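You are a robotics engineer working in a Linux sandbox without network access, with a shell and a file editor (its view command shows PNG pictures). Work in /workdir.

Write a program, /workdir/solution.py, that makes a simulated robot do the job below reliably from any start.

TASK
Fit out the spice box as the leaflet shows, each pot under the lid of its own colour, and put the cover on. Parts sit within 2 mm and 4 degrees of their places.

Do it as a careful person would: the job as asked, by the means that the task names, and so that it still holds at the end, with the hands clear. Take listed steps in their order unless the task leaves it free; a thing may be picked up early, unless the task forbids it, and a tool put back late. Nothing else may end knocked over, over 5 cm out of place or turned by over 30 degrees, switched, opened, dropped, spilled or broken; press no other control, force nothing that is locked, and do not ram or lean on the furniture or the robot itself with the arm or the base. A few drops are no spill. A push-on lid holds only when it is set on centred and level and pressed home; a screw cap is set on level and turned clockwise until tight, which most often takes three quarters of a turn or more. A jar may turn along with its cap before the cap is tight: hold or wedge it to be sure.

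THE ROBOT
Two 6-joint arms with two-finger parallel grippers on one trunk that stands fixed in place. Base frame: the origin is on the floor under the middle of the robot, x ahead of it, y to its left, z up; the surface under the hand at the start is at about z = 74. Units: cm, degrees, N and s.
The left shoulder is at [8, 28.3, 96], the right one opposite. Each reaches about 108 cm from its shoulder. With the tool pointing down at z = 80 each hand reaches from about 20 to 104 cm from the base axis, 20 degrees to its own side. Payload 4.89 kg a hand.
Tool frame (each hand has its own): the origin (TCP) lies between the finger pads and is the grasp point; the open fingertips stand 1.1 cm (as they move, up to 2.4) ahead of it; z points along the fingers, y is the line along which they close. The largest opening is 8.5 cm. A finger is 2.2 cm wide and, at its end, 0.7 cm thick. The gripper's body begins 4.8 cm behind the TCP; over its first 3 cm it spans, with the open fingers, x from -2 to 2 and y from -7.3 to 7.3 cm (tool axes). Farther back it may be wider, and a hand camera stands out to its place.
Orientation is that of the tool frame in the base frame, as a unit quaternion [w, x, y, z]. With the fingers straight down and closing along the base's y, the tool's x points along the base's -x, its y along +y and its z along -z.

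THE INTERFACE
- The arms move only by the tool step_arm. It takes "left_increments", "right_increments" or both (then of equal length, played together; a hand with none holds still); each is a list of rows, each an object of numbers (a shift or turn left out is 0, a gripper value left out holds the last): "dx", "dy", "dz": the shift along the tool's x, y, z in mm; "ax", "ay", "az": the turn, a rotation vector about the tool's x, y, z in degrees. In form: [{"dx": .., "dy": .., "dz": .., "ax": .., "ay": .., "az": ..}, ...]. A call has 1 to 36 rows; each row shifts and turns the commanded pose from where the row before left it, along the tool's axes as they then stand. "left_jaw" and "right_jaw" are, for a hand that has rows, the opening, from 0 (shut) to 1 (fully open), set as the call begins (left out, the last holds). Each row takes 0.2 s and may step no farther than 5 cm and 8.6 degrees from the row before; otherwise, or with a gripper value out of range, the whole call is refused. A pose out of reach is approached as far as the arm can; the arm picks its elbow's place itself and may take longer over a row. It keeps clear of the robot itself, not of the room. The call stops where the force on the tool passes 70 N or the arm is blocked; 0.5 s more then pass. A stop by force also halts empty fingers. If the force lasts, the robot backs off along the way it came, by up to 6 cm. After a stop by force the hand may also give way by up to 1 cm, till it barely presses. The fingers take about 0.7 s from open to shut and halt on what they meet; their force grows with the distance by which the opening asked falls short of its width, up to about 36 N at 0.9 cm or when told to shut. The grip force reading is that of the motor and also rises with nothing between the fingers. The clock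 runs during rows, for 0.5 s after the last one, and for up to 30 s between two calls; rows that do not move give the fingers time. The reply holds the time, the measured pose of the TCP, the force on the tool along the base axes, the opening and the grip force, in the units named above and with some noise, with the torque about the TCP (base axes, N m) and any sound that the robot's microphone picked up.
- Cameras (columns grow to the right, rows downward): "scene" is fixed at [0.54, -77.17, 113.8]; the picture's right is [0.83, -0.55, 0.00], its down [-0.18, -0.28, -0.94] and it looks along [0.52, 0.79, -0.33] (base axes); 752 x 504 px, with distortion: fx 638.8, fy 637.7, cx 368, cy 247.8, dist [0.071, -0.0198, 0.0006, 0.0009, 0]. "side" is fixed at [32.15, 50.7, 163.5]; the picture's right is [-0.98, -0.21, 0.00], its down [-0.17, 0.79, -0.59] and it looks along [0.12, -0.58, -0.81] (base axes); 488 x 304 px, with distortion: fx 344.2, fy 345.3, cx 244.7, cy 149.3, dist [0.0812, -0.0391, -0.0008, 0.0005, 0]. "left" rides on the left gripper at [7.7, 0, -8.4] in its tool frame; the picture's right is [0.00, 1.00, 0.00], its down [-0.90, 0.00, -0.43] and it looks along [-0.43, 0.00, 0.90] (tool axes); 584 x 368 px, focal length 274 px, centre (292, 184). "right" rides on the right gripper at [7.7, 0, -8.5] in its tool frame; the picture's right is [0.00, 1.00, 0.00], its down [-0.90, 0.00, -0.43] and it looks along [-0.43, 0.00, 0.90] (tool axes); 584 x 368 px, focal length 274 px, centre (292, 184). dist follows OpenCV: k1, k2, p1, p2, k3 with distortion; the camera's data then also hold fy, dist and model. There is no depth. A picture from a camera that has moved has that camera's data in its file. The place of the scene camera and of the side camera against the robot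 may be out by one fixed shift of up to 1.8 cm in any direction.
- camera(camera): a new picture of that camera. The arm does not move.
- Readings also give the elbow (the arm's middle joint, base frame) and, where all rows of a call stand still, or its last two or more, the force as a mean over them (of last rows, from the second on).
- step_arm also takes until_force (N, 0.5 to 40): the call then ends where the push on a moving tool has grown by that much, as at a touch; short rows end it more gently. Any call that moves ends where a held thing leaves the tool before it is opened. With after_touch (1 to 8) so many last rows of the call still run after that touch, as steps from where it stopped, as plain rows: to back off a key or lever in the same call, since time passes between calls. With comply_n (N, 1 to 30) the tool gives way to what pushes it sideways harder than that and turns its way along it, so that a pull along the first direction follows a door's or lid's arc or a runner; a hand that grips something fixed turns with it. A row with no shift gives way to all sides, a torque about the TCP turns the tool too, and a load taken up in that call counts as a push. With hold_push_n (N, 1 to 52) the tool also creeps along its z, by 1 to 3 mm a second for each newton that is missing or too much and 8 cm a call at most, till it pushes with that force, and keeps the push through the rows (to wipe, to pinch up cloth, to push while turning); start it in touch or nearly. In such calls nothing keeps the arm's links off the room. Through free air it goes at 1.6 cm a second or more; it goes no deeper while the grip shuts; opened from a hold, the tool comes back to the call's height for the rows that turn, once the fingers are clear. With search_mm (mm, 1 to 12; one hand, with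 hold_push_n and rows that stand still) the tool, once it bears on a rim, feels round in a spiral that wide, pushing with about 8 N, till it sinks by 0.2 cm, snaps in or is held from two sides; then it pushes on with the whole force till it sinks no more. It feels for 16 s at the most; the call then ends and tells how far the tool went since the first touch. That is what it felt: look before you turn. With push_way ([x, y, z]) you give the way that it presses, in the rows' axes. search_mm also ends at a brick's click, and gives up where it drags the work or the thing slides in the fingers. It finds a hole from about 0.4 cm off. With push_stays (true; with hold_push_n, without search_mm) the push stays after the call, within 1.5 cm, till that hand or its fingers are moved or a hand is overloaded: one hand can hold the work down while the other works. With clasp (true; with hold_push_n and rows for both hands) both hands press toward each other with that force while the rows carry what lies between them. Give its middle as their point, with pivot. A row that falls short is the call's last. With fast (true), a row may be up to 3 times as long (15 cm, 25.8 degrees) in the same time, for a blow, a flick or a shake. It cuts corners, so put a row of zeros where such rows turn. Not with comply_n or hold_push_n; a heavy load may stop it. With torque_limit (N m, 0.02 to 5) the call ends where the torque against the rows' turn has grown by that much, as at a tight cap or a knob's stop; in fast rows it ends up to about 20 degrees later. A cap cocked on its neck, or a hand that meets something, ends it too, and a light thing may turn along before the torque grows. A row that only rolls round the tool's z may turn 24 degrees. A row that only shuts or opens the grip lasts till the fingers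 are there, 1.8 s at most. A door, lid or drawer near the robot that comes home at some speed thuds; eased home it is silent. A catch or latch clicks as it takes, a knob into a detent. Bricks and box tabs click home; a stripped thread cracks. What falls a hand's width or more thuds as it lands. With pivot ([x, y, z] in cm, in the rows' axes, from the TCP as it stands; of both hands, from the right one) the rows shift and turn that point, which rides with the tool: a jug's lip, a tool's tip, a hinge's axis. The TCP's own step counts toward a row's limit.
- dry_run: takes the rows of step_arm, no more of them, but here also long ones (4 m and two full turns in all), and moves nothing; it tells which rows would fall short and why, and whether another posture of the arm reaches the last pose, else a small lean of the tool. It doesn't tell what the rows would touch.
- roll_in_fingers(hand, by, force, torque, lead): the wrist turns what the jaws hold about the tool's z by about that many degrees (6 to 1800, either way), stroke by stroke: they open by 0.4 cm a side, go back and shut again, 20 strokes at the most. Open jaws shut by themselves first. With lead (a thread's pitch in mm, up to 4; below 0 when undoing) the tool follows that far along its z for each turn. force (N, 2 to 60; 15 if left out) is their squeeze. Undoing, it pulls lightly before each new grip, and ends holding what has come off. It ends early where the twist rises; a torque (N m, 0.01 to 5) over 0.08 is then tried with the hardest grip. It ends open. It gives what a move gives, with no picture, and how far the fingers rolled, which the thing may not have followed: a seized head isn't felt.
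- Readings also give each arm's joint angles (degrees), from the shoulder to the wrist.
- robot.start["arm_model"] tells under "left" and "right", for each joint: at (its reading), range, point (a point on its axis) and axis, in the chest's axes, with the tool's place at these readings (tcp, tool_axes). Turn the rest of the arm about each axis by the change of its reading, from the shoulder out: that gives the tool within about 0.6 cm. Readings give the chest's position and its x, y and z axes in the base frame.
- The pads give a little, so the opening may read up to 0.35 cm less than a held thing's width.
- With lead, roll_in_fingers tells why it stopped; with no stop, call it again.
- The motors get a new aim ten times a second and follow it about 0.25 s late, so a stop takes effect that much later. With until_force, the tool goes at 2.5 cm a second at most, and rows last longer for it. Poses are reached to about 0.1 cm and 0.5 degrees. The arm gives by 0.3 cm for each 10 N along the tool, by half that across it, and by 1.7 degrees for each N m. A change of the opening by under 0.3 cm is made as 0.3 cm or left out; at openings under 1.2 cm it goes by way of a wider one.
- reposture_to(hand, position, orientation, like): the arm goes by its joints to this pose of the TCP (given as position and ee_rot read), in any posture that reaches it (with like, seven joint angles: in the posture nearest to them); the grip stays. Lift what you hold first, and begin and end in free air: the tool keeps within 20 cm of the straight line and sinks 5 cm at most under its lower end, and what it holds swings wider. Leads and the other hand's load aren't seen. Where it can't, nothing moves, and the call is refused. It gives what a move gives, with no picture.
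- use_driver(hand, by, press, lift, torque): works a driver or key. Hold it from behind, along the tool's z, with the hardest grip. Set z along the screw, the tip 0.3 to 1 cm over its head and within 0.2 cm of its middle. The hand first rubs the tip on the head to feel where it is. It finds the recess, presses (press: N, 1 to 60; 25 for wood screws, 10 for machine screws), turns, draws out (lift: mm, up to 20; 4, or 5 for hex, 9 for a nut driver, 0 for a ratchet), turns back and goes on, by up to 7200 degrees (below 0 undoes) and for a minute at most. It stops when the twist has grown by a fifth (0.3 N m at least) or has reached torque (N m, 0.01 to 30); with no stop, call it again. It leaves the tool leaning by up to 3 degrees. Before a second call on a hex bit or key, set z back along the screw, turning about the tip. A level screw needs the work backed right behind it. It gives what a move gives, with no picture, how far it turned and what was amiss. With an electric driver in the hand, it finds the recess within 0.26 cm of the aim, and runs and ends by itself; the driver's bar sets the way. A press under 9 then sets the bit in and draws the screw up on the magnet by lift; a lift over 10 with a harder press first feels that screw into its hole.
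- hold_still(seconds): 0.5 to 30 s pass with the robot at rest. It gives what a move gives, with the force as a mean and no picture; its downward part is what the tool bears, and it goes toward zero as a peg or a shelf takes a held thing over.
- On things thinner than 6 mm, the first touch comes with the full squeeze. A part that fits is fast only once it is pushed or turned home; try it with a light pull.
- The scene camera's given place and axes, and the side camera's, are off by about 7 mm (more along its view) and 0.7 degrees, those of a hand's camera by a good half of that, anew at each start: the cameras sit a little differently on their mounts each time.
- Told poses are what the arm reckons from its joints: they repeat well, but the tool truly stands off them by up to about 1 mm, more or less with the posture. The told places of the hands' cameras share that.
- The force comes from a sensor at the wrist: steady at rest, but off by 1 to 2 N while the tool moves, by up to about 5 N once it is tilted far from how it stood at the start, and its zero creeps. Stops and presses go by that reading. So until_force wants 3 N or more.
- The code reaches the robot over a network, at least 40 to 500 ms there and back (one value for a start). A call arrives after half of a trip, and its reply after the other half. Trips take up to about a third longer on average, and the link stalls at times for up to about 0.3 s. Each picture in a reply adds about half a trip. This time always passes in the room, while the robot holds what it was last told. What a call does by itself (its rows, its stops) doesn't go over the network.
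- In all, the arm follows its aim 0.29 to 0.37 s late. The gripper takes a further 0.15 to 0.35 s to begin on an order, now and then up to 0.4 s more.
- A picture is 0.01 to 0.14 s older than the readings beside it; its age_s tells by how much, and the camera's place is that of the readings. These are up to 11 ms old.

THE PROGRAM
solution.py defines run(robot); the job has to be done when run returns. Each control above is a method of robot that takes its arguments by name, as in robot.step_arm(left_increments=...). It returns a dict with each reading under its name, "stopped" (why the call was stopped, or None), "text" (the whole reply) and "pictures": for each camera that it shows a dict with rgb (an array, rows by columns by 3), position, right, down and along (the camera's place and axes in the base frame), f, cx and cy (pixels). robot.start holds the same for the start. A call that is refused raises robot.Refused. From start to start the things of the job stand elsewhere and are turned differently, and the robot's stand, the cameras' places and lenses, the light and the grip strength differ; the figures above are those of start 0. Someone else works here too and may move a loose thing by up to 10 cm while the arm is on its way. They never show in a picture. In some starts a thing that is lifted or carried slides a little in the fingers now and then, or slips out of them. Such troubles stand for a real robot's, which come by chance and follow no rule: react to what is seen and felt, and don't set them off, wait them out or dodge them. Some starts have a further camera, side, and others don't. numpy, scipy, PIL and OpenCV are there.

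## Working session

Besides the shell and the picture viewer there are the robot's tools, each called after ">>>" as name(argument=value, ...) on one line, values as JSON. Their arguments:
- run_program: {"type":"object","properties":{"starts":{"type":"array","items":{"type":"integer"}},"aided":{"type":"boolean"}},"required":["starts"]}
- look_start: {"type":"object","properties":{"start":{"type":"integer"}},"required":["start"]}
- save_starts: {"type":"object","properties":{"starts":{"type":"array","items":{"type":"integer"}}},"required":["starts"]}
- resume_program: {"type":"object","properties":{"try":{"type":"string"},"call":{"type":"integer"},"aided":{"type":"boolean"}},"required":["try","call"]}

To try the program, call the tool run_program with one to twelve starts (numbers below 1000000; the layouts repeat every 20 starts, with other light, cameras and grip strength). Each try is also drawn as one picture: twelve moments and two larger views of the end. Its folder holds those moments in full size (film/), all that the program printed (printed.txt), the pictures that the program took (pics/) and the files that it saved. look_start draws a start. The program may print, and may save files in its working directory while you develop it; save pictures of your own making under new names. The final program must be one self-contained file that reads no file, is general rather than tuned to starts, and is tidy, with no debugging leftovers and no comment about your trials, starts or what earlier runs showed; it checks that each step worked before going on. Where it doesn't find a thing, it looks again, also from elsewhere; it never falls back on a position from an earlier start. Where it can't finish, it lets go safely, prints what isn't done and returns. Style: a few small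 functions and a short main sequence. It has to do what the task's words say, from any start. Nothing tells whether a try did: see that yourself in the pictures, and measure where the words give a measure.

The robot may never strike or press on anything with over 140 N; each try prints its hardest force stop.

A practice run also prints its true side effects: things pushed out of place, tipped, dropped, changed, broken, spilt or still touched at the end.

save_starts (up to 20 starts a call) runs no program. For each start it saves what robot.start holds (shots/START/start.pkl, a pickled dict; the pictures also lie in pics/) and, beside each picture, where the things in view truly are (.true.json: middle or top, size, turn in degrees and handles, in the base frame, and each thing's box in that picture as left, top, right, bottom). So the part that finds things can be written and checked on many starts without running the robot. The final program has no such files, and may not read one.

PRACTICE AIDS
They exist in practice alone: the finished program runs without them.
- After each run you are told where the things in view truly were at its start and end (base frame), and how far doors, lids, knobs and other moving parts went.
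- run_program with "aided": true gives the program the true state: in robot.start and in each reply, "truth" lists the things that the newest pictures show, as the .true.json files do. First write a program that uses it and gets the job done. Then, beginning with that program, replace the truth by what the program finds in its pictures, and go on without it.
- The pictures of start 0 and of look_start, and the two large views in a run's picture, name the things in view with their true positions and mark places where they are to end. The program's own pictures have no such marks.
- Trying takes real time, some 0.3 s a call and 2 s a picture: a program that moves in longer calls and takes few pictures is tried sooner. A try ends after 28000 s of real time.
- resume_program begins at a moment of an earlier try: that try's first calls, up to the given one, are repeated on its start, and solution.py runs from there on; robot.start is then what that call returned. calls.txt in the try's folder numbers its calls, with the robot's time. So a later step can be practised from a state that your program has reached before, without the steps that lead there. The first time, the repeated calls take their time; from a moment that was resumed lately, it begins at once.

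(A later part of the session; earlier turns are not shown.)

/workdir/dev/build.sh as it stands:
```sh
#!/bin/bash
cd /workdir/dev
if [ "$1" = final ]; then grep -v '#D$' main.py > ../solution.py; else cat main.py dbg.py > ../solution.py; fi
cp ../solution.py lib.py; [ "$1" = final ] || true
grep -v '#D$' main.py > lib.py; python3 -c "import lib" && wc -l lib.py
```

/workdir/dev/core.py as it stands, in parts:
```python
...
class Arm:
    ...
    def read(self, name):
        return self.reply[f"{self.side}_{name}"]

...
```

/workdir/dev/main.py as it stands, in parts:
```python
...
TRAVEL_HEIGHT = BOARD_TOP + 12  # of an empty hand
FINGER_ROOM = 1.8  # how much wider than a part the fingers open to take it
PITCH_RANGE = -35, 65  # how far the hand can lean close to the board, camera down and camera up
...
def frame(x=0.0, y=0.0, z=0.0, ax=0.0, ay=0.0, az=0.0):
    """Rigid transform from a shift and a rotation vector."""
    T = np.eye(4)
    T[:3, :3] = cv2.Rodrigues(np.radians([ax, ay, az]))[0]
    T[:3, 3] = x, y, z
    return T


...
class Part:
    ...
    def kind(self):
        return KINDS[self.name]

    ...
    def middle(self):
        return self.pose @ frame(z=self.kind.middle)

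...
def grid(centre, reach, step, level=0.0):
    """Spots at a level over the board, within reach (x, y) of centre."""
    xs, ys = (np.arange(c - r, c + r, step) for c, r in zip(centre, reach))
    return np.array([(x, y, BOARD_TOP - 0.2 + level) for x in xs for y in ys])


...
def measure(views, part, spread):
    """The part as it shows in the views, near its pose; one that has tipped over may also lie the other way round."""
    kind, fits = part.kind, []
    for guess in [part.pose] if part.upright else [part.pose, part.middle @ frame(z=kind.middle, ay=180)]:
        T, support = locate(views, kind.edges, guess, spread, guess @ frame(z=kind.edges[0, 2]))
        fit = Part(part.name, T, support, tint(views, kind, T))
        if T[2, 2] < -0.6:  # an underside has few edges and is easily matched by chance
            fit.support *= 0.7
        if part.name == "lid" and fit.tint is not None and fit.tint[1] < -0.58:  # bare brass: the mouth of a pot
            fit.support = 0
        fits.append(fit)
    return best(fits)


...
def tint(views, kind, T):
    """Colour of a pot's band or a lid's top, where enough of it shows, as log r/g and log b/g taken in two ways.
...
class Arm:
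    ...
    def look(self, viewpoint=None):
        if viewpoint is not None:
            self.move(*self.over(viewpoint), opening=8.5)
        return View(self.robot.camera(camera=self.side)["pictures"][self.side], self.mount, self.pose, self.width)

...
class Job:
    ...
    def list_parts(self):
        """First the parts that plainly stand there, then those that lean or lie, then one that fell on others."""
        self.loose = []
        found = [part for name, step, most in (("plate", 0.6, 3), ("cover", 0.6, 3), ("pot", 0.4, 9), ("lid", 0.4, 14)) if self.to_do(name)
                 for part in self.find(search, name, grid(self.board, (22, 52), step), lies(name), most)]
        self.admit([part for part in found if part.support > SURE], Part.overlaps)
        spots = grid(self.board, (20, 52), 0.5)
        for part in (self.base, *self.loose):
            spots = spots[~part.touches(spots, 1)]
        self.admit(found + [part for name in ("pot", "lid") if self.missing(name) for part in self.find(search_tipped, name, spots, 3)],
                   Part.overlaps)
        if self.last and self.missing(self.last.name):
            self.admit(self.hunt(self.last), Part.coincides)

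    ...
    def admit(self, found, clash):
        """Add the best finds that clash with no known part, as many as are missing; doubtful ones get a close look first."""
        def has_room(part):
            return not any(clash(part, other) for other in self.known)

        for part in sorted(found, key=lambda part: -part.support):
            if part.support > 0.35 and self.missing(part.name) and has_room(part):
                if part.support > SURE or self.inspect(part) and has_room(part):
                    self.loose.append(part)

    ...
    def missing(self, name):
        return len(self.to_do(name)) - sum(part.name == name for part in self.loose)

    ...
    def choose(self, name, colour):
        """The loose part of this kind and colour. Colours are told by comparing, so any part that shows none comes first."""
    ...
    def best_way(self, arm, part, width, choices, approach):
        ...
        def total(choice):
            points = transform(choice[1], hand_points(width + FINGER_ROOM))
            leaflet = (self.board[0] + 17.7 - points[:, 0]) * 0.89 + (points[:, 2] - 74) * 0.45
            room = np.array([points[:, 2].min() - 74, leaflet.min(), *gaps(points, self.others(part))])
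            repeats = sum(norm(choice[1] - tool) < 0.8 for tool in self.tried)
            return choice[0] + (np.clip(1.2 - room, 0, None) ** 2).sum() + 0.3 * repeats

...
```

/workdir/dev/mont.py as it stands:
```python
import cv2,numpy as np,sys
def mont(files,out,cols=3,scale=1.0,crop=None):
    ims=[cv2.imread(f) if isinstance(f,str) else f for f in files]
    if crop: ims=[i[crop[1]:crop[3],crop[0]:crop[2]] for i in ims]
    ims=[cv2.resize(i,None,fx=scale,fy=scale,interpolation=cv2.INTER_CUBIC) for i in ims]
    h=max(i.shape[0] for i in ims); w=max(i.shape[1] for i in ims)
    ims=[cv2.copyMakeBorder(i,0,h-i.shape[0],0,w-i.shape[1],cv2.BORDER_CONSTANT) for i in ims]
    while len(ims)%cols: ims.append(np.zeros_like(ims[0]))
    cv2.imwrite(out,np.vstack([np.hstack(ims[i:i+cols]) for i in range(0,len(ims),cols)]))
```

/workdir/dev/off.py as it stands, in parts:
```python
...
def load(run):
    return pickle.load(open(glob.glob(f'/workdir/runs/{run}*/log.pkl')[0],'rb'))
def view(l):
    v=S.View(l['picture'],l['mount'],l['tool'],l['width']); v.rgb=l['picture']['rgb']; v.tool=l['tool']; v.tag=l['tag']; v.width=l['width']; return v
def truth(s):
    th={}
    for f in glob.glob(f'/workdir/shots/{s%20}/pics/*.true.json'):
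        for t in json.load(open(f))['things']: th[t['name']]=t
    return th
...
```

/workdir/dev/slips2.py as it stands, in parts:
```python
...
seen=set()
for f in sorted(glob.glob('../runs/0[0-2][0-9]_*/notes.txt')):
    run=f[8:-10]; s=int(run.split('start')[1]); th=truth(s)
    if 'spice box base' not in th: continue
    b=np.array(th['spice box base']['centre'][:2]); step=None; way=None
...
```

```bash
cd /workdir/dev; python3 - <<'E'
s=open('main.py').read()
def rep(a,b):
    global s
    assert s.count(a)==1,(s.count(a),a)
    s=s.replace(a,b)
rep('''        if part.name == "lid" and fit.tint is not None and fit.tint[1] < -0.58:  # bare brass: the mouth of a pot
''','''        elif part.name == "lid" and (fit.tint is None or fit.tint[1] < -0.58):  # mere lines, or the brass mouth of a pot
''')
rep('''            return not any(clash(part, other) for other in self.known)
''','''            return part.middle[0, 3] < self.board[0] + LEAFLET + 0.8 and not any(clash(part, other) for other in self.known)
''')
rep('''leaflet = (self.board[0] + 17.7 - points[:, 0])''','''leaflet = (self.board[0] + LEAFLET - points[:, 0])''')
rep('''FINGER_ROOM = 1.8 ''','''LEAFLET = 17.7  # how near behind the board's middle the foot of the leaflet may stand
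FINGER_ROOM = 1.8 ''')
rep('''spots = grid(self.board, (20, 52), 0.5)''','''spots = grid(self.board - (1, 0), (19, 52), 0.5)''')
rep('''        """Add the best finds that clash with no known part, as many as are missing; doubtful ones get a close look first."""
''','''        """Add the best finds that are clear of leaflet and known parts, as many as are missing; doubtful ones after a close look."""
''')
open('main.py','w').write(s)
E
./build.sh; cp main.py main_v8.py; cat > e4.py <<'E'
from off import *
import sys,re
# offline: the first survey of each run through list_parts, with the close look replaced by the truth
class A:
    def __init__(s,sign): s.sign=sign
for f in sorted(glob.glob('../runs/'+sys.argv[1])):
    L=pickle.load(open(f+'/log.pkl','rb')); th=truth(int(f.split('start')[1]))
    V=[view(l) for l in L if l['tag'].startswith('survey')][:12]
    J=S.Job.__new__(S.Job); J.right,J.left=A(-1),A(1); J.views={J.right:V[:6],J.left:V[6:]}
    b=th['spice box base']['centre']; J.base=S.Part('base',S.frame(b[0],b[1],74.9)); J.board=np.array(b[:2])-(2,0); J.fitted={}; J.last=None
    def real(p): return [n for n,t in th.items() if n.endswith(p.name) and np.linalg.norm(np.subtract(t['centre'][:2],p.middle[:2,3]))<1.2]
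    asked=[]
    J.inspect=lambda p: asked.append((p.name,round(p.support,2),bool(real(p)))) or bool(real(p))
    J.list_parts()
    wrong=[(n,c,real(J.choose(n,c))) for n,c in S.STEPS if not J.missing(n) and c and not any(c in r for r in real(J.choose(n,c)))]
    print(f[8:],len(J.loose),'false',[p.name for p in J.loose if not real(p)],'asked',asked,'unknown',[p.name for p in J.loose if p.tint is None and p.kind.tipped],'wrong',wrong,flush=True)
E
(timeout 560 python3 e4.py '022_*' > e4a.txt 2>&1 &) ; timeout 560 python3 e4.py '020_*' > e4b.txt 2>&1; sleep 15; cat e4a.txt e4b.txt | cut -c1-260
```

```text
837 lib.py
Traceback (most recent call last):
  File "/workdir/dev/e4.py", line 14, in <module>
    J.list_parts()
    ~~~~~~~~~~~~^^
  File "/workdir/dev/lib.py", line 592, in list_parts
    for part in self.find(search, name, grid(self.board, (22, 52), step), lies(name), most)]
                ~~~~~~~~~^^^^^^^^^^^^^^^^^^^^^^^^^^^^^^^^^^^^^^^^^^^^^^^^^^^^^^^^^^^^^^^^^^
  File "/workdir/dev/lib.py", line 586, in find
    return [part for views, half in halves if len(half) for part in method(views, name, half, *more)]
                                                                    ~~~~~~^^^^^^^^^^^^^^^^^^^^^^^^^^
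  File "/workdir/dev/lib.py", line 353, in search
    part = measure(views, Part(name, poses[i]), (0.4, 0.4, 0.5, lean, lean, 3))
  File "/workdir/dev/lib.py", line 333, in measure
    T, support = locate(views, kind.edges, guess, spread, guess @ frame(z=kind.edges[0, 2]))
                 ~~~~~~^^^^^^^^^^^^^^^^^^^^^^^^^^^^^^^^^^^^^^^^^^^^^^^^^^^^^^^^^^^^^^^^^^^^^
  File "/workdir/dev/lib.py", line 310, in locate
    plain = refine(views, edges, T, slack, about=about)
  File "/workdir/dev/lib.py", line 278, in refine
    e, step = errors(x), np.zeros(len(x))
              ~~~~~~^^^
  File "/workdir/dev/lib.py", line 273, in errors
    return np.concatenate([((view.project(points, camera @ mount) - edge) * normal).sum(1)[found]
           ~~~~~~~~~~~~~~^^^^^^^^^^^^^^^^^^^^^^^^^^^^^^^^^^^^^^^^^^^^^^^^^^^^^^^^^^^^^^^^^^^^^^^^
ValueError: need at least one array to concatenate
Traceback (most recent call last):
  File "/workdir/dev/e4.py", line 14, in <module>
    J.list_parts()
    ~~~~~~~~~~~~^^
  File "/workdir/dev/lib.py", line 592, in list_parts
    for part in self.find(search, name, grid(self.board, (22, 52), step), lies(name), most)]
                ~~~~~~~~~^^^^^^^^^^^^^^^^^^^^^^^^^^^^^^^^^^^^^^^^^^^^^^^^^^^^^^^^^^^^^^^^^^
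  File "/workdir/dev/lib.py", line 586, in find
    return [part for views, half in halves if len(half) for part in method(views, name, half, *more)]
                                                                    ~~~~~~^^^^^^^^^^^^^^^^^^^^^^^^^^
  File "/workdir/dev/lib.py", line 353, in search
    part = measure(views, Part(name, poses[i]), (0.4, 0.4, 0.5, lean, lean, 3))
  File "/workdir/dev/lib.py", line 333, in measure
    T, support = locate(views, kind.edges, guess, spread, guess @ frame(z=kind.edges[0, 2]))
                 ~~~~~~^^^^^^^^^^^^^^^^^^^^^^^^^^^^^^^^^^^^^^^^^^^^^^^^^^^^^^^^^^^^^^^^^^^^^
  File "/workdir/dev/lib.py", line 310, in locate
    plain = refine(views, edges, T, slack, about=about)
  File "/workdir/dev/lib.py", line 278, in refine
    e, step = errors(x), np.zeros(len(x))
              ~~~~~~^^^
  File "/workdir/dev/lib.py", line 273, in errors
    return np.concatenate([((view.project(points, camera @ mount) - edge) * normal).sum(1)[found]
           ~~~~~~~~~~~~~~^^^^^^^^^^^^^^^^^^^^^^^^^^^^^^^^^^^^^^^^^^^^^^^^^^^^^^^^^^^^^^^^^^^^^^^^
ValueError: need at least one array to concatenate
```

```bash
cd /workdir/dev; python3 -c "
from off import *
L=load('022_start50'); print([(i,l['tag'],l['side']) for i,l in enumerate(L[:30])])"
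```

```text
[(0, '_lk/calibrate/run', 'right'), (1, '_lk/look_at/calibrate', 'right'), (2, '_lk/look_at/calibrate', 'right'), (3, '_lk/look_at/calibrate', 'right'), (4, '_lk/look_at/calibrate', 'right'), (5, '_lk/look_at/calibrate', 'right'), (6, '_lk/look_at/calibrate', 'right'), (7, '_lk/calibrate/run', 'left'), (8, '_lk/look_at/calibrate', 'left'), (9, '_lk/look_at/calibrate', 'left'), (10, '_lk/look_at/calibrate', 'left'), (11, '_lk/look_at/calibrate', 'left'), (12, '_lk/look_at/calibrate', 'left'), (13, '_lk/look_at/calibrate', 'left'), (14, '_lk/survey/run', 'right'), (15, '_lk/survey/run', 'right'), (16, '_lk/survey/run', 'right'), (17, '_lk/survey/run', 'right'), (18, '_lk/survey/run', 'right'), (19, '_lk/survey/run', 'right'), (20, '_lk/survey/run', 'left'), (21, '_lk/survey/run', 'left'), (22, '_lk/survey/run', 'left'), (23, '_lk/survey/run', 'left'), (24, '_lk/survey/run', 'left'), (25, '_lk/survey/run', 'left'), (26, '_lk/look_at/close_views', 'left'), (27, '_lk/look_at/close_views', 'left'), (28, '_lk/pick/advance', 'left'), (29, '_lk/check_hold/insert', 'left')]
```

```bash
cd /workdir/dev; sed -i "s/l\['tag'\].startswith('survey')/l['tag'].startswith('_lk\/survey')/" e4.py; export OMP_NUM_THREADS=1 OPENBLAS_NUM_THREADS=1; timeout 570 python3 e4.py '022_*' > e4a.txt 2>&1 & timeout 570 python3 e4.py '020_*' > e4b.txt 2>&1; wait; cat e4a.txt e4b.txt | cut -c1-220
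```

```text
022_start50 10 false [] asked [] unknown [] wrong []
022_start52 10 false [] asked [('lid', np.float64(0.54), True)] unknown [] wrong []
022_start54 10 false [] asked [('lid', np.float64(0.6), True), ('lid', np.float64(0.57), True)] unknown [] wrong []
022_start55 10 false [] asked [('lid', np.float64(0.59), True)] unknown [] wrong []
022_start57 10 false [] asked [] unknown [] wrong []
022_start58 10 false [] asked [] unknown [] wrong []
022_start59 10 false [] asked [] unknown [] wrong []
022_start60 10 false [] asked [('lid', np.float64(0.52), True)] unknown [] wrong []
022_start61 10 false [] asked [('lid', np.float64(0.57), True)] unknown [] wrong []
022_start63 10 false [] asked [] unknown [] wrong []
020_start42 10 false [] asked [] unknown [] wrong []
020_start44 10 false [] asked [] unknown [] wrong []
020_start45 10 false [] asked [] unknown [] wrong []
020_start46 10 false [] asked [('lid', np.float64(0.59), True)] unknown [] wrong []
020_start47 10 false [] asked [] unknown [] wrong []
020_start48 10 false [] asked [('pot', np.float64(0.45), True)] unknown [] wrong []
020_start49 10 false [] asked [] unknown [] wrong []
020_start51 10 false [] asked [('lid', np.float64(0.54), True)] unknown [] wrong []
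020_start53 10 false [] asked [('pot', np.float64(0.52), True), ('lid', np.float64(0.51), True)] unknown [] wrong []
020_start56 10 false [] asked [] unknown [] wrong []
```

```bash
cd /workdir/dev && cat build.sh && wc -l main.py && sed -n 1,300p main.py
```

```text
#!/bin/bash
cd /workdir/dev
if [ "$1" = final ]; then grep -v '#D$' main.py > ../solution.py; else cat main.py dbg.py > ../solution.py; fi
cp ../solution.py lib.py; [ "$1" = final ] || true
grep -v '#D$' main.py > lib.py; python3 -c "import lib" && wc -l lib.py
855 main.py
"""Fits out the spice box: well plate, four pots, their lids, the cover.

Parts are found by fitting their outlines to the pictures of the hand cameras. Poses are 4 x 4 transforms in the
base frame, in cm and degrees; a part's origin is the middle of its foot.
"""
import functools
from collections import Counter
from contextlib import suppress
from dataclasses import dataclass, replace
from itertools import cycle

import cv2
import numpy as np
from numpy.linalg import inv, norm
from scipy.optimize import linear_sum_assignment
from scipy.spatial.transform import Rotation

DOWN = np.diag([-1.0, 1.0, -1.0, 1.0])  # tool orientation with the fingers straight down
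LENS, GAZE = np.array([7.7, 0.0, -8.45]), np.array([-0.43, 0.0, 0.903])  # hand camera, in the tool frame
UP = np.array([0.0, 0.0, 1.0])
ANY, LIGHTER, DARKER, ONTO_BRASS, OFF_BRASS = 0, 1, -1, 2, -2  # kinds of contrast across an edge
SURE = 0.6  # support that needs no second look
BOARD_TOP = 74.9
CARRY_HEIGHT = BOARD_TOP + 8  # of a carried part's foot
TRAVEL_HEIGHT = BOARD_TOP + 12  # of an empty hand
LEAFLET = 17.7  # how near behind the board's middle the foot of the leaflet may stand
FINGER_ROOM = 1.8  # how much wider than a part the fingers open to take it
PITCH_RANGE = -35, 65  # how far the hand can lean close to the board, camera down and camera up
WELLS = {"red": (3.1, 3.1), "green": (3.1, -3.1), "blue": (-3.1, -3.1), "white": (-3.1, 3.1)}
TINTS = {"red": (0.46, -0.21, 0.6, 0), "green": (-0.18, -0.32, -0.45, -0.15),
         "blue": (-0.05, 0.21, -0.2, 0.5), "white": (0.04, -0.09, 0, 0)}
STEPS = [("plate", None)] + [(kind, colour) for kind in ("pot", "lid") for colour in WELLS] + [("cover", None)]


class Mishap(Exception):
    """A step did not go as it should."""


# ---------------------------------------------------------------- geometry and part models

def frame(x=0.0, y=0.0, z=0.0, ax=0.0, ay=0.0, az=0.0):
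    """Rigid transform from a shift and a rotation vector."""
    T = np.eye(4)
    T[:3, :3] = cv2.Rodrigues(np.radians([ax, ay, az]))[0]
    T[:3, 3] = x, y, z
    return T


def unframe(T):
    return np.r_[T[:3, 3], Rotation.from_matrix(T[:3, :3]).as_rotvec(degrees=True)]


def transform(T, points):
    return points @ np.swapaxes(T[..., :3, :3], -1, -2) + T[..., None, :3, 3]


def heading(T):
    return np.degrees(np.arctan2(-T[0, 1], T[1, 1]))


def apart(A, B):
    return norm(A[:2, 3] - B[:2, 3])


def raised(T, height):
    return frame(z=max(0.0, height - T[2, 3])) @ T


def edge_points(points, outward, along, contrast, shown):
    """Rows of: point, outward direction, direction of the edge, up, contrast, range of sight angles that show it.

    Sight angles count from up towards outward. The contrast tells what the picture does on the way outward.
    """
    columns = points, outward, along, np.cross(outward, along), np.tile([contrast, *shown], (len(points), 1))
    return np.hstack(columns).astype(np.float32)


def spokes(n):
    angle = np.arange(n) * 2 * np.pi / n
    return np.c_[np.cos(angle), np.sin(angle), np.zeros(n)]


def ring(radius, z, contrast=ANY, shown=(-85, 85), at=(0, 0), n=40):
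    return edge_points(spokes(n) * radius + [*at, z], spokes(n), np.cross(UP, spokes(n)), contrast, shown)


def flanks(radius, heights):
    """The two sides of a cylinder: lines all round it, each shown only to a sight that grazes it."""
    return np.vstack([edge_points(spokes(24) * radius + z * UP, spokes(24), np.tile(way * UP, (24, 1)), ANY, (-7.5, 7.5))
                      for z in heights for way in (-1, 1)])


def octagon(half, z, contrast=ANY, shown=(-85, 85)):
    """Square with cut corners."""
    corner = half + 1.2
    side = corner * 2 ** 0.5 - half
    points, outward = [], []
    for k in range(8):
        reach, length, n = (corner, (half - side) / 2 ** 0.5, 4) if k % 2 else (half, side, 12)
        R = frame(az=45 * k)[:3, :3]
        points += [R @ (reach, 0.9 * s * length, z) for s in np.linspace(-1, 1, 2 * n + 1)[1::2]]
        outward += [R[:, 0]] * n
    return edge_points(points, outward, np.cross(UP, outward), contrast, shown)


@dataclass
class Kind:
    edges: np.ndarray  # the first ones are its main rim
    bodies: tuple  # radius and height of the cylinders that it fills
    grip: float = 0  # width where it is held
    tip: float = 0  # height of the fingertips there
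    seat: float = 0  # height over the base's foot when fitted
    depth: float = 0  # way from the mouth of its place down to the seat
    paint: np.ndarray = None  # coloured points; only the round parts have them
    tipped: tuple = ()  # the other ways in which they can lie: tilt, and height of the middle
    tilts: range = range(0, 41, 10)  # those that it can have on other parts

    def __post_init__(self):
        self.radius, self.middle = self.bodies[0][0], self.bodies[0][1] / 2


SHOULDER = octagon(6.63, 2.38, DARKER, (-29, 85))
EMPTY_BASE = np.vstack([SHOULDER, octagon(5.61, 0.45, DARKER, (-85, -8.5)), octagon(6.0, 1.7, DARKER, (-85, -17))])
PLATE = np.vstack([octagon(5.94, 0.3, DARKER)] + [ring(2.24, 0.3, LIGHTER, at=well, n=32) for well in WELLS.values()])
POT = np.vstack([ring(2.22, 4.2, DARKER, (-55, 55)), ring(1.98, 4.2, LIGHTER, (-80, 80)), ring(2.17, 4.2, ANY, (90, 166)),
                 ring(2.2, 3.8, OFF_BRASS, (40, 140)), ring(2.2, 2.05, ONTO_BRASS, (14, 160)), ring(2.14, 0.04, ANY, (14, 210)),
                 flanks(2.2, (0.6, 1.5, 2.5, 3.4))])
LID = np.vstack([ring(2.2, 0.87, DARKER), ring(2.03, 0.97, ONTO_BRASS, (-70, 85)), ring(0.68, 2.08, ANY, (-85, 6), n=20),
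                 ring(2.2, 0.6, ANY, (110, 200)), ring(1.92, 0, ANY, (110, 260))])
COVER = np.vstack([octagon(6.61, 3.2, ANY, (-45, 85)), octagon(4.82, 4.6), ring(4.6, 4.6, LIGHTER, n=56)])
KINDS = {
    "base": Kind(SHOULDER, ((7.5, 3.0),)),
    "plate": Kind(PLATE, ((6.8, 0.3), (0.8, 3.3)), 1.4, 1.3, 1.7, 1.3),
    "pot": Kind(POT, ((2.2, 4.2),), 4.3, 2.8, 0.45, 1.55,
                np.vstack([ring(2.2, z, ANY, (17, 163), n=120) for z in np.linspace(2.3, 3.45, 8)]),
                ((27, 2.0), (90, 2.2), (180, 2.1)), range(0, 181, 20)),
    "lid": Kind(LID, ((2.2, 1.0), (0.7, 2.2)), 1.4, 1.25, 4.03, 0.6,
                np.vstack([ring(r, 1.0, ANY, (angle, 85), n=80) for r, angle in ((1.1, -17), (1.4, -29), (1.7, -39))]),
                ((21, 0.5), (142, 1.5))),
    "cover": Kind(COVER, ((7.5, 4.6), (1.1, 7.0)), 2.2, 5.0, 2.33, 0.6),
}


@dataclass(eq=False)
class Part:
    name: str
    pose: np.ndarray
    support: float = 0
    tint: np.ndarray = None
    crossed: bool = False  # out of reach for the hand on its own side

    @property
    def kind(self):
        return KINDS[self.name]

    @property
    def middle(self):
        return self.pose @ frame(z=self.kind.middle)

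    @property
    def upright(self):
        return self.pose[2, 2] > 0.55

    def touches(self, spots, radius):
        return norm(spots[:, :2] - self.middle[:2, 3], axis=1) < self.kind.radius + radius

    def overlaps(self, other):
        return apart(self.middle, other.middle) < 0.85 * (self.kind.radius + other.kind.radius)

    def coincides(self, other):
        return self.name == other.name and norm((self.middle - other.middle)[:3, 3]) < 0.8 * self.kind.radius


def best(parts):
    return max(parts, key=lambda part: part.support)


def tip_reach(width):
    """How far the fingertips stand ahead of the TCP at this opening."""
    return 2.4 - 5.715 + np.sqrt(5.715 ** 2 - (width / 2 - 0.62) ** 2)


def finger_corners(width, side):
    return np.array([(x, side * (width / 2 + y), tip_reach(width) + z) for x in (-1.3, 1.3)
                     for y, z in ((-0.3, 0.3), (1.0, 0.3), (-0.3, -5), (3.0, -5))])


# ---------------------------------------------------------------- seeing

class View:
    """A hand camera's picture, with its pose and a mask of what the fingers leave free."""

    def __init__(self, picture, mount, tool, width):
        self.image = cv2.GaussianBlur(picture["rgb"].astype(np.float32), (0, 0), 0.6)
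        self.focal, self.centre = float(picture["f"]), np.float32([picture["cx"], picture["cy"]]) - 0.5
        self.told = frame(*picture["position"])
        self.told[:3, :3] = Rotation.from_matrix(np.c_[picture["right"], picture["down"], picture["along"]]).as_matrix()
        self.pose = self.told @ mount
        self.free = np.pad(np.ones(np.subtract(self.image.shape[:2], 4), np.uint8), 2)
        for side in (-1, 1):
            self.hide(transform(tool, finger_corners(width, side)))

    def hide(self, points):
        cv2.fillConvexPoly(self.free, cv2.convexHull(self.project(points).astype(np.int32)), 0)

    def pixels(self, local):
        return local[..., :2] / np.maximum(local[..., 2:], 0.1) * self.focal + self.centre

    def project(self, points, pose=None):
        return self.pixels(transform(inv(self.pose if pose is None else pose), points))

    def grain(self):
        """Direction of the edge near each pixel, as a doubled angle whose length tells how clear it is."""
        gx, gy = (cv2.Sobel(self.image, -1, *order, scale=1 / 8) for order in ((1, 0), (0, 1)))
        tensor = np.dstack([(gx * gx - gy * gy).mean(2), (2 * gx * gy).mean(2), (gx * gx + gy * gy).mean(2)])
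        tensor = cv2.GaussianBlur(tensor, (0, 0), 1.5)
        return tensor[..., :2] / (tensor[..., 2:] + 9)

    def clutter(self, points):
        """How many edges there are around the points."""
        return sample(cv2.blur(norm(self.grain, axis=2) * self.free, (25, 25)), self.project(points))


def sample(image, pixels):
    values = cv2.remap(image, pixels.astype(np.float32).reshape(-1, *pixels.shape[-2:]), None, cv2.INTER_LINEAR)
    return values.reshape(pixels.shape[:-1] + image.shape[2:])


def shown(edges, eye):
    """Which edge points face an eye, or each of a stack of eyes, given in the part's frame."""
    out, up = (eye @ way.T - (edges[:, :3] * way).sum(1) for way in (edges[:, 3:6], edges[:, 9:12]))
    return (np.degrees(np.arctan2(out, up)) - edges[:, 13]) % 360 < edges[:, 14] - edges[:, 13]


def outline(view, edges, T):
    """Pixels, outward normals and visibility of edge points, for one pose or a stack of poses."""
    local = (inv(view.pose) @ T).astype(np.float32)
    pixels = view.pixels(transform(local, edges[:, :3]))
    along = view.pixels(transform(local, edges[:, :3] + 0.02 * edges[:, 6:9])) - pixels
    normal = along[..., ::-1] * np.float32([-1, 1]) / (np.hypot(along[..., :1], along[..., 1:]) + 1e-9)
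    return pixels, normal, shown(edges, inv(local)[..., :3, 3]) & (sample(view.free, pixels) > 0)


def match(view, edges, T, reach):
    """For each edge point, the clearest edge of the picture within reach pixels along its normal."""
    pixels, normal, seen = outline(view, edges, T)
    steps = np.arange(-reach - 1.0, reach + 1.01, 0.25)
    profile = sample(view.image, pixels[:, None] + steps[:, None] * normal[:, None])
    change, steps, contrast = profile[:, 4:] - profile[:, :-4], steps[2:-2], edges[:, 12:13]
    lighter, yellower = np.maximum(np.sign(contrast) * [change.mean(2), change @ (1, 1, -2)], 0)
    strength = np.where(contrast == ANY, np.sqrt((change ** 2).mean(2)), np.hypot(lighter, yellower * (abs(contrast) == ONTO_BRASS)))
    at = (strength * np.exp(-0.5 * (steps / reach) ** 2)).argmax(1)
    peak = strength[np.arange(len(at)), at]
    weight = np.clip(strength - 0.6 * peak[:, None], 0, None) * (abs(steps - steps[at, None]) < 1.3)
    offset = (weight * steps).sum(1) / (weight.sum(1) + 1e-9)
    return pixels + offset[:, None] * normal, normal, seen & (peak > 4) & (abs(offset) < reach), seen, offset


def refine(views, edges, T, slack, reaches=(5, 3, 2, 1.5), about=None):
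    """Fit a pose to the views. Gives it with its support: the share of the visible edge points that lie on an edge.

    slack tells how far it may shift and turn along the axes of `about`; six more slacks also fit the camera's mount.
    """
    slack, cameras, about = np.array(slack, float), [view.pose for view in views], T if about is None else about
    x, rest = np.zeros(len(slack)), inv(about) @ T

    def pose(x):
        return about @ frame(*x[:6]) @ rest

    def errors(x):
        points, mount = transform(pose(x), edges[:, :3]), frame(*x[6:])
        return np.concatenate([((view.project(points, camera @ mount) - edge) * normal).sum(1)[found]
                               for view, camera, (edge, normal, found, _, _) in zip(views, cameras, matches)])

    for reach in reaches:
        matches = [match(view, edges, pose(x), reach) for view in views]
        e, step = errors(x), np.zeros(len(x))
        J = np.array([errors(x + d) - e for d in np.eye(len(x)) * 1e-3]).T * 1e3
        for _ in range(8):
            w = 1 / (1 + ((e + J @ step) / max(0.4, reach / 5)) ** 2)
            step = -np.linalg.solve((J.T * w) @ J + np.diag(slack ** -2), (J.T * w) @ e + x / slack ** 2)
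        x += step
        for view, camera in zip(views, cameras):
            view.pose = camera @ frame(*x[6:])
    _, _, found, seen, offset = map(np.concatenate, zip(*(match(view, edges, pose(x), 2.5) for view in views)))
    return pose(x), (found & (abs(offset) < 1)).sum() / max(seen.sum(), 0.3 * shown(edges, UP * 20).sum())


def likeness(views, edges, poses):
    """A quick score for each of many poses: how well the edges in the pictures run along the outline."""
    total, count = np.zeros((2, len(poses)))
    for view in views:
        within = np.flatnonzero((abs(view.project(poses[:, :3, 3]) / view.centre - 1) < 1.2).all(1))
        for start in range(0, len(within), 1000):
            some = within[start:start + 1000]
            pixels, normal, seen = outline(view, edges, poses[some])
            (c, s), (x, y) = np.moveaxis(sample(view.grain, pixels), -1, 0), np.moveaxis(normal, -1, 0)
            total[some] += ((c * (x * x - y * y) + s * 2 * x * y) * seen).sum(1)
            count[some] += seen.sum(1)
```

```bash
cd /workdir/dev && sed -n 300,620p main.py
```

```text
            count[some] += seen.sum(1)
    return total / (count + 0.5 * shown(edges, 20 * UP).sum())


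def locate(views, edges, T, spread, about=None, slack=None):
    """Refine T; but where one of the likeliest poses within spread of it fits clearly better, take that."""
    about, slack = T if about is None else about, spread if slack is None else slack
    shifts = np.random.default_rng(0).normal(size=(2000, 6)) * spread
    near = about @ np.array([frame(*shift) for shift in shifts]) @ inv(about) @ T
    likeliest = near[np.argsort(-likeness(views, edges[::1 + len(edges) // 100], near))[:4]]
    plain = refine(views, edges, T, slack, about=about)
    other = max((refine(views, edges, start, spread, about=about) for start in likeliest), key=lambda fit: fit[1])
    return other if 0.8 * other[1] > plain[1] else plain


def grid(centre, reach, step, level=0.0):
    """Spots at a level over the board, within reach (x, y) of centre."""
    xs, ys = (np.arange(c - r, c + r, step) for c, r in zip(centre, reach))
    return np.array([(x, y, BOARD_TOP - 0.2 + level) for x in xs for y in ys])


def lies(name, tilt=0, height=None):
    """Poses of a part's middle over a spot, at one tilt: leaning every way, and turned every way that shows."""
    kind = KINDS[name]
    turns = [0] if kind.tipped else range(-40, 50, 10)
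    ways = np.linspace(0, 360, 1 + int(24 * np.sin(np.radians(tilt))), endpoint=False)
    return np.array([frame(z=height or kind.middle, az=way) @ frame(ay=tilt) @ frame(az=turn - way) for way in ways for turn in turns])


def measure(views, part, spread):
    """The part as it shows in the views, near its pose; one that has tipped over may also lie the other way round."""
    kind, fits = part.kind, []
    for guess in [part.pose] if part.upright else [part.pose, part.middle @ frame(z=kind.middle, ay=180)]:
        T, support = locate(views, kind.edges, guess, spread, guess @ frame(z=kind.edges[0, 2]))
        fit = Part(part.name, T, support, tint(views, kind, T))
        if T[2, 2] < -0.6:  # an underside has few edges and is easily matched by chance
            fit.support *= 0.7
        elif part.name == "lid" and (fit.tint is None or fit.tint[1] < -0.58):  # mere lines, or the brass mouth of a pot
            fit.support = 0
        fits.append(fit)
    return best(fits)


def search(views, name, spots, lies, most):
    """The likeliest parts of one kind that have any of these lies on any of the spots."""
    kind, found = KINDS[name], []
    lean = 16 if kind.tipped else 0.3 if name == "base" else 3
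    middles, poses = (spots[:, None] + lies[:, :3, 3]).reshape(-1, 3), np.tile(lies @ frame(z=-kind.middle), (len(spots), 1, 1))
    poses[:, :3, 3] += np.repeat(spots, len(lies), 0)
    scores = likeness(views, kind.edges[::1 + len(kind.edges) // 70], poses)
    for _ in range(most):
        i = scores.argmax()
        scores[norm(middles - middles[i], axis=1) < 1.6] = -1
        part = measure(views, Part(name, poses[i]), (0.4, 0.4, 0.5, lean, lean, 3))
        part.support *= abs(part.pose[:3, 2] @ poses[i, :3, 2]) > 0.78 and abs(part.middle[2, 3] - middles[i, 2]) < 1.5
        found.append(part)
    return found


def search_tipped(views, name, spots, most):
    """The likeliest parts that lean or have tipped over, on those of the spots that are not bare."""
    spots = spots[np.argsort(-np.max([view.clutter(spots + UP) for view in views], 0))[:1500]]
    return [part for tilt, height in KINDS[name].tipped for part in search(views, name, spots, lies(name, tilt, height), most)]


def tint(views, kind, T):
    """Colour of a pot's band or a lid's top, where enough of it shows, as log r/g and log b/g taken in two ways.

    First of the darker spots, which have no glare; then of the ground against its white pattern, where the light cancels out.
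    """
    if kind.paint is None:
        return None
    pairs = []
    for view in views:
        pixels, _, seen = outline(view, kind.paint, T)
        spots = np.log(sample(view.image, pixels) + 4)
        pairs.append(np.stack([spots, np.roll(spots, 3, 0)])[:, seen & np.roll(seen, 3)])
    spots, beside = np.hstack(pairs)
    if len(spots) < 60:
        return None
    dark = np.median(spots[spots.sum(1) <= np.quantile(spots.sum(1), 0.35)], 0)
    ground = 5 * ((spots - beside) * np.sign((beside - spots).sum(1, keepdims=True))).mean(0)
    return np.r_[dark[::2] - dark[1], ground[::2] - ground[1]]


# ---------------------------------------------------------------- moving

class Arm:
    def __init__(self, robot, side):
        self.robot, self.side, self.sign, self.reply = robot, side, 1 if side == "left" else -1, robot.start
        self.aim = self.pose  # the commanded pose
        self.mount = np.eye(4)  # the camera's true pose against its told one
        self.base = None  # the box's base as this hand measures it
        self.part = self.hold = self.grip = None  # what it carries, that part's pose in the tool frame, the opening on it

    @property
    def holds(self):
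        return self.part is not None and self.width > self.grip - 0.3

    @property
    def width(self):
        return self.reply[f"{self.side}_width"]

    @property
    def pose(self):
        T = frame(*self.reply[f"{self.side}_position"])
        T[:3, :3] = Rotation.from_quat(np.roll(self.reply[f"{self.side}_ee_rot"], -1)).as_matrix()
        return T

    def rows(self, goals, stride, swing=8):
        rows, at = [], self.aim
        for goal in goals:
            shift, turn = goal[:3, 3] - at[:3, 3], unframe(inv(at) @ goal)[3:]
            n = int(np.ceil(max(norm(shift) / stride, norm(turn) / swing) - 1e-6))
            for i in range(n):
                local = (at @ frame(0, 0, 0, *turn * i / n))[:3, :3].T @ shift
                rows.append(dict(zip(("dx", "dy", "dz", "ax", "ay", "az"), map(float, np.r_[local * 10, turn] / n))))
            at = goal
        return rows

    def reaches(self, *goals):
        reply = self.robot.dry_run(**{f"{self.side}_increments": self.rows(goals, 10, 20)})
        return f"{self.side} hand would fall short" not in reply

    def near(self, goal):
        miss = unframe(inv(goal) @ self.pose)
        return norm(miss[:3]) < 0.35 and norm(miss[3:]) < 1

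    def move(self, *goals, stride=4.0, still=1, opening=None, **options):
        """Go through the goals along straight lines; tells whether the last one was reached."""
        rows, goal = self.rows(goals, stride) + [{}] * still, goals[-1] if goals else self.aim
        if opening is not None:
            options[f"{self.side}_jaw"] = float(np.clip(opening / 8.5, 0, 1))
        for start in range(0, len(rows), 36):
            self.reply = self.robot.step_arm(**{f"{self.side}_increments": rows[start:start + 36]}, **options)
            if self.reply["stopped"] or "out of reach" in self.reply["text"]:
                if 'until_force' not in options: note('SHORT', self.side, fmt(goal), fmt(self.pose), self.reply['text'].splitlines()[-2:])  #D
                self.aim = self.pose
                return False
        if not self.near(goal):
            note('LAG', fmt(inv(goal) @ self.pose))  #D
            self.reply = self.robot.hold_still(seconds=1)
        self.aim = goal if self.near(goal) else self.pose
        return True

    def go(self, *goals, **options):
        if not self.move(*goals, **options):
            raise Mishap(f"the {self.side} hand was held up: {self.reply['stopped'] or 'out of reach'}")

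    def over(self, goal):
        """Way to a goal that passes above all parts and does not wind the wrist the wrong way round."""
        start = raised(self.aim, TRAVEL_HEIGHT)
        end = raised(goal, start[2, 3] if self.holds else TRAVEL_HEIGHT)
        unwound = [frame(*(start + end)[:3, 3] / 2) @ DOWN] if abs(heading(start) - heading(end)) > 160 else []
        return start, *unwound, end, goal

    def park(self):
        rest = frame(45, 52 * self.sign, 105) @ DOWN
        if not self.near(rest) and not self.move(raised(self.aim, 95), rest):
            self.reply = self.robot.reposture_to(hand=self.side, position=rest[:3, 3].tolist(), orientation=[0, 0, 1, 0],
                                                 like=self.robot.start[f"{self.side}_joint angles"])
            self.aim = self.pose

    def look(self, viewpoint=None):
        if viewpoint is not None:
            self.move(*self.over(viewpoint), opening=8.5)
        return View(self.robot.camera(camera=self.side)["pictures"][self.side], self.mount, self.pose, self.width)

    def look_at(self, T, distance, yaw, pitch=0, farthest=np.inf):
        viewpoint = pointing(yaw, pitch)
        viewpoint[:3, 3] = T[:3, 3] + 2 * UP - viewpoint[:3, :3] @ (LENS + distance * GAZE)
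        viewpoint[0, 3] = min(viewpoint[0, 3], farthest)
        return self.look(viewpoint)

    def carry(self, *poses, **options):
        self.go(*(T @ inv(self.hold) for T in poses), **options)

    def centre_on(self, T):
        """Take out the arm's own small miss, so that the carried part stands right over T."""
        for _ in range(4):
            miss = (T - self.pose @ self.hold)[:2, 3]
            if norm(miss) < 0.055:
                break
            self.go(frame(*0.6 * miss) @ self.aim, still=0)
        note('  centred', _, miss.round(2))  #D

    def let_go(self):
        self.move(opening=self.width + 0.9, still=5)
        self.part = self.hold = None
        self.move(raised(frame(z=3) @ self.aim, TRAVEL_HEIGHT), stride=2)


def pointing(yaw, pitch):
    """Tool orientation, turned from straight down. A positive pitch raises the camera's side."""
    return frame(az=yaw) @ frame(ay=pitch) @ DOWN


def hand_points(width):
    """Points on the outside of fingers, gripper body, wrist and camera, in the tool frame."""
    tip = tip_reach(width)
    fingers = [(x, side * (width / 2 + y), tip - z) for x in (-1.1, 0, 1.1) for side in (-1, 1) for y, z in ((0.8, 0), (1.5, 3))]
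    slabs = (2, 7.3, -4.8), (4, 7.3, -9), (5.5, 5.5, -14), (6, 6, -18), (6, 6, -22), (6, 6, -30)
    body = [(i * x, j * y, z) for x, y, z in slabs for i in (-1, 0, 1) for j in (-1, 0, 1)]
    return np.array(fingers + body + [(10, y, -7) for y in (-4, 0, 4)])


def gaps(points, parts):
    """Least distance of the points from each of the bodies of the parts."""
    return [np.maximum(norm(local[:, :2], axis=1) - radius, abs(local[:, 2] - height / 2) - height / 2).min()
            for part in parts for local in [transform(inv(part.pose), points)] for radius, height in part.kind.bodies]


def upright_grasps(part):
    """Tool poses that hold a standing part by its knob or its wall, each with how awkward it is."""
    for yaw in range(-90, 91, 15):
        for pitch in range(-30, 31, 10):
            tips = frame(z=part.kind.tip + 1.1 * abs(np.sin(np.radians(pitch)))) @ pointing(yaw - heading(part.pose), pitch)
            yield 0.001 * abs(yaw) + 0.03 * abs(pitch), part.pose @ tips @ frame(z=-tip_reach(part.kind.grip))


def tipped_grasps(part):
    """Tool poses across a part that has tipped over; awkward ones are those that can't stand it up in one go."""
    x, y, z = part.pose[:3, 2]
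    for way in (1, -1):
        yaw, tilt = np.degrees([np.arctan2(way * y, way * x), way * np.arccos(z)])
        for pitch in range(PITCH_RANGE[0], PITCH_RANGE[1], 10):
            left_over = abs(pitch - tilt - np.clip(pitch - tilt, *PITCH_RANGE))
            for level in (0.6, 1, 1.4):
                spot = transform(part.pose, level * part.kind.middle * UP)[0]
                tool = frame(*spot) @ pointing(yaw, pitch) @ frame(z=0.8 - tip_reach(2 * part.kind.radius))
                yield 0.03 * left_over + 0.01 * abs(pitch) + 0.003 * abs(yaw) + 0.4 * abs(level - 1), tool


# ---------------------------------------------------------------- the job

class Job:
    def __init__(self, robot):
        self.right, self.left = self.arms = Arm(robot, "right"), Arm(robot, "left")
        self.arm = self.right  # the one at work; the other is parked
        self.board = None  # middle of the felt board
        self.base, self.loose, self.fitted = None, [], {}
        self.swings, self.swing, self.views = cycle((0, 20, -20)), 0, {}  # the viewpoints swing round from survey to survey
        self.last = None  # the part last handled, where it left the fingers
        self.tried = []  # tool poses of the grasps so far

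    def use(self, arm):
        (self.left if arm is self.right else self.right).park()
        self.arm = arm
        return arm

    def arm_for(self, T, crossed=False):
        return self.left if (T[1, 3] > self.board[1]) != crossed else self.right

    def calibrate(self, arm):
        """Find the empty base, and from several views of it how the camera sits on the hand."""
        for x, y in ((55, 8), (45, -5), (65, 15), (55, 8)):
            arm.mount = np.eye(4)
            overview = self.use(arm).look(frame(x, y * arm.sign, 113, ay=10) @ DOWN)
            rough = best(search([overview], "base", grid((63, 0), (28, 24), 0.6), lies("base"), 6))
            note('overview', fmt(rough.pose), rough.support)  #D
            if rough.support < 0.6:
                continue
            views = [arm.look_at(rough.pose, 28, 0, 10)]
            base = best(search(views, "base", grid(rough.pose[:2, 3], (5, 5), 0.6), lies("base"), 4)).pose
            views[0].pose = frame(z=BOARD_TOP - base[2, 3]) @ views[0].pose
            base = frame(*base[:2, 3], BOARD_TOP, az=heading(base))
            for distance, yaw, pitch in ((19, 0, 10), (20, 0, -15), (22, 40, -5), (22, 80, -5), (22, -80, -5)):
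                arm.mount = inv(views[0].told) @ views[0].pose
                views.append(arm.look_at(base, distance, yaw * arm.sign, pitch))
                base, support = refine(views, EMPTY_BASE, base, (1, 1, 0.3, 0.3, 0.3, 5) + (0.5,) * 6, (8, 6, 4, 3, 2, 1.5))
            note('calibrated', fmt(base), support, fmt(inv(views[0].told) @ views[0].pose))  #D
            if support > 0.72:
                arm.mount, arm.base, self.base = inv(views[0].told) @ views[0].pose, base, Part("base", base)
                self.board = base[:2, 3] - (2, 0)
                return
        raise Mishap("the box's base was not found")

    def survey(self):
        """Look over the board, each time from other places, and list the loose parts."""
        self.swing = next(self.swings)
        stands = (-11, 10, 0), (6, 10, 0), (6, 32, 0), (-11, 32, 0), (-6, 22, 65), (-6, 22, -65)
        self.views = {arm: [self.use(arm).look(frame(*self.board + (x, y * arm.sign), 96.5) @ pointing(yaw + self.swing, 0))
                            for x, y, yaw in stands] for arm in self.arms}
        base = best(self.find(search, "base", grid(self.base.pose[:2, 3], (13, 13), 0.6), lies("base"), 3))
        if base.support > 0.55 and apart(base.pose, self.base.pose) > 0.4:
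            self.base = base
        self.list_parts()
        for part in self.loose: note(' found', part.name, fmt(part.pose), part.support, part.tint, '' if part.upright else 'TIPPED')  #D

    def find(self, method, name, spots, *more):
        """Search the spots on each half of the board in the views of the hand on that side."""
        halves = [(views, spots[(spots[:, 1] - self.board[1]) * arm.sign > -4]) for arm, views in self.views.items()]
        return [part for views, half in halves if len(half) for part in method(views, name, half, *more)]

    def list_parts(self):
        """First the parts that plainly stand there, then those that lean or lie, then one that fell on others."""
        self.loose = []
        found = [part for name, step, most in (("plate", 0.6, 3), ("cover", 0.6, 3), ("pot", 0.4, 9), ("lid", 0.4, 14)) if self.to_do(name)
                 for part in self.find(search, name, grid(self.board, (22, 52), step), lies(name), most)]
        self.admit([part for part in found if part.support > SURE], Part.overlaps)
        spots = grid(self.board - (1, 0), (19, 52), 0.5)
        for part in (self.base, *self.loose):
            spots = spots[~part.touches(spots, 1)]
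        self.admit(found + [part for name in ("pot", "lid") if self.missing(name) for part in self.find(search_tipped, name, spots, 3)],
                   Part.overlaps)
        if self.last and self.missing(self.last.name):
            self.admit(self.hunt(self.last), Part.coincides)

    def hunt(self, lost):
        """The likeliest finds on or against other parts, at any tilt, around where a part was lost."""
        step = 0.5 if lost.kind.tipped else 0.75
        spots = np.vstack([grid(lost.middle[:2, 3], (11, 11), step, level) for level in np.arange(0, 6.5, 1.3 * step)])
        spots = spots[np.any([part.touches(spots, lost.kind.radius) for part in self.known], 0)]
        for part in self.known:
            spots = spots[(norm(spots - part.pose[:3, 3], axis=1) > 2) | (part.name != lost.name)]
        views = self.views[self.arm_for(lost.pose)]
        return [replace(part, tint=lost.tint) for tilt in lost.kind.tilts if len(spots)
                for part in search(views, lost.name, spots, lies(lost.name, tilt), 5)]

    def admit(self, found, clash):
        """Add the best finds that are clear of leaflet and known parts, as many as are missing; doubtful ones after a close look."""
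```

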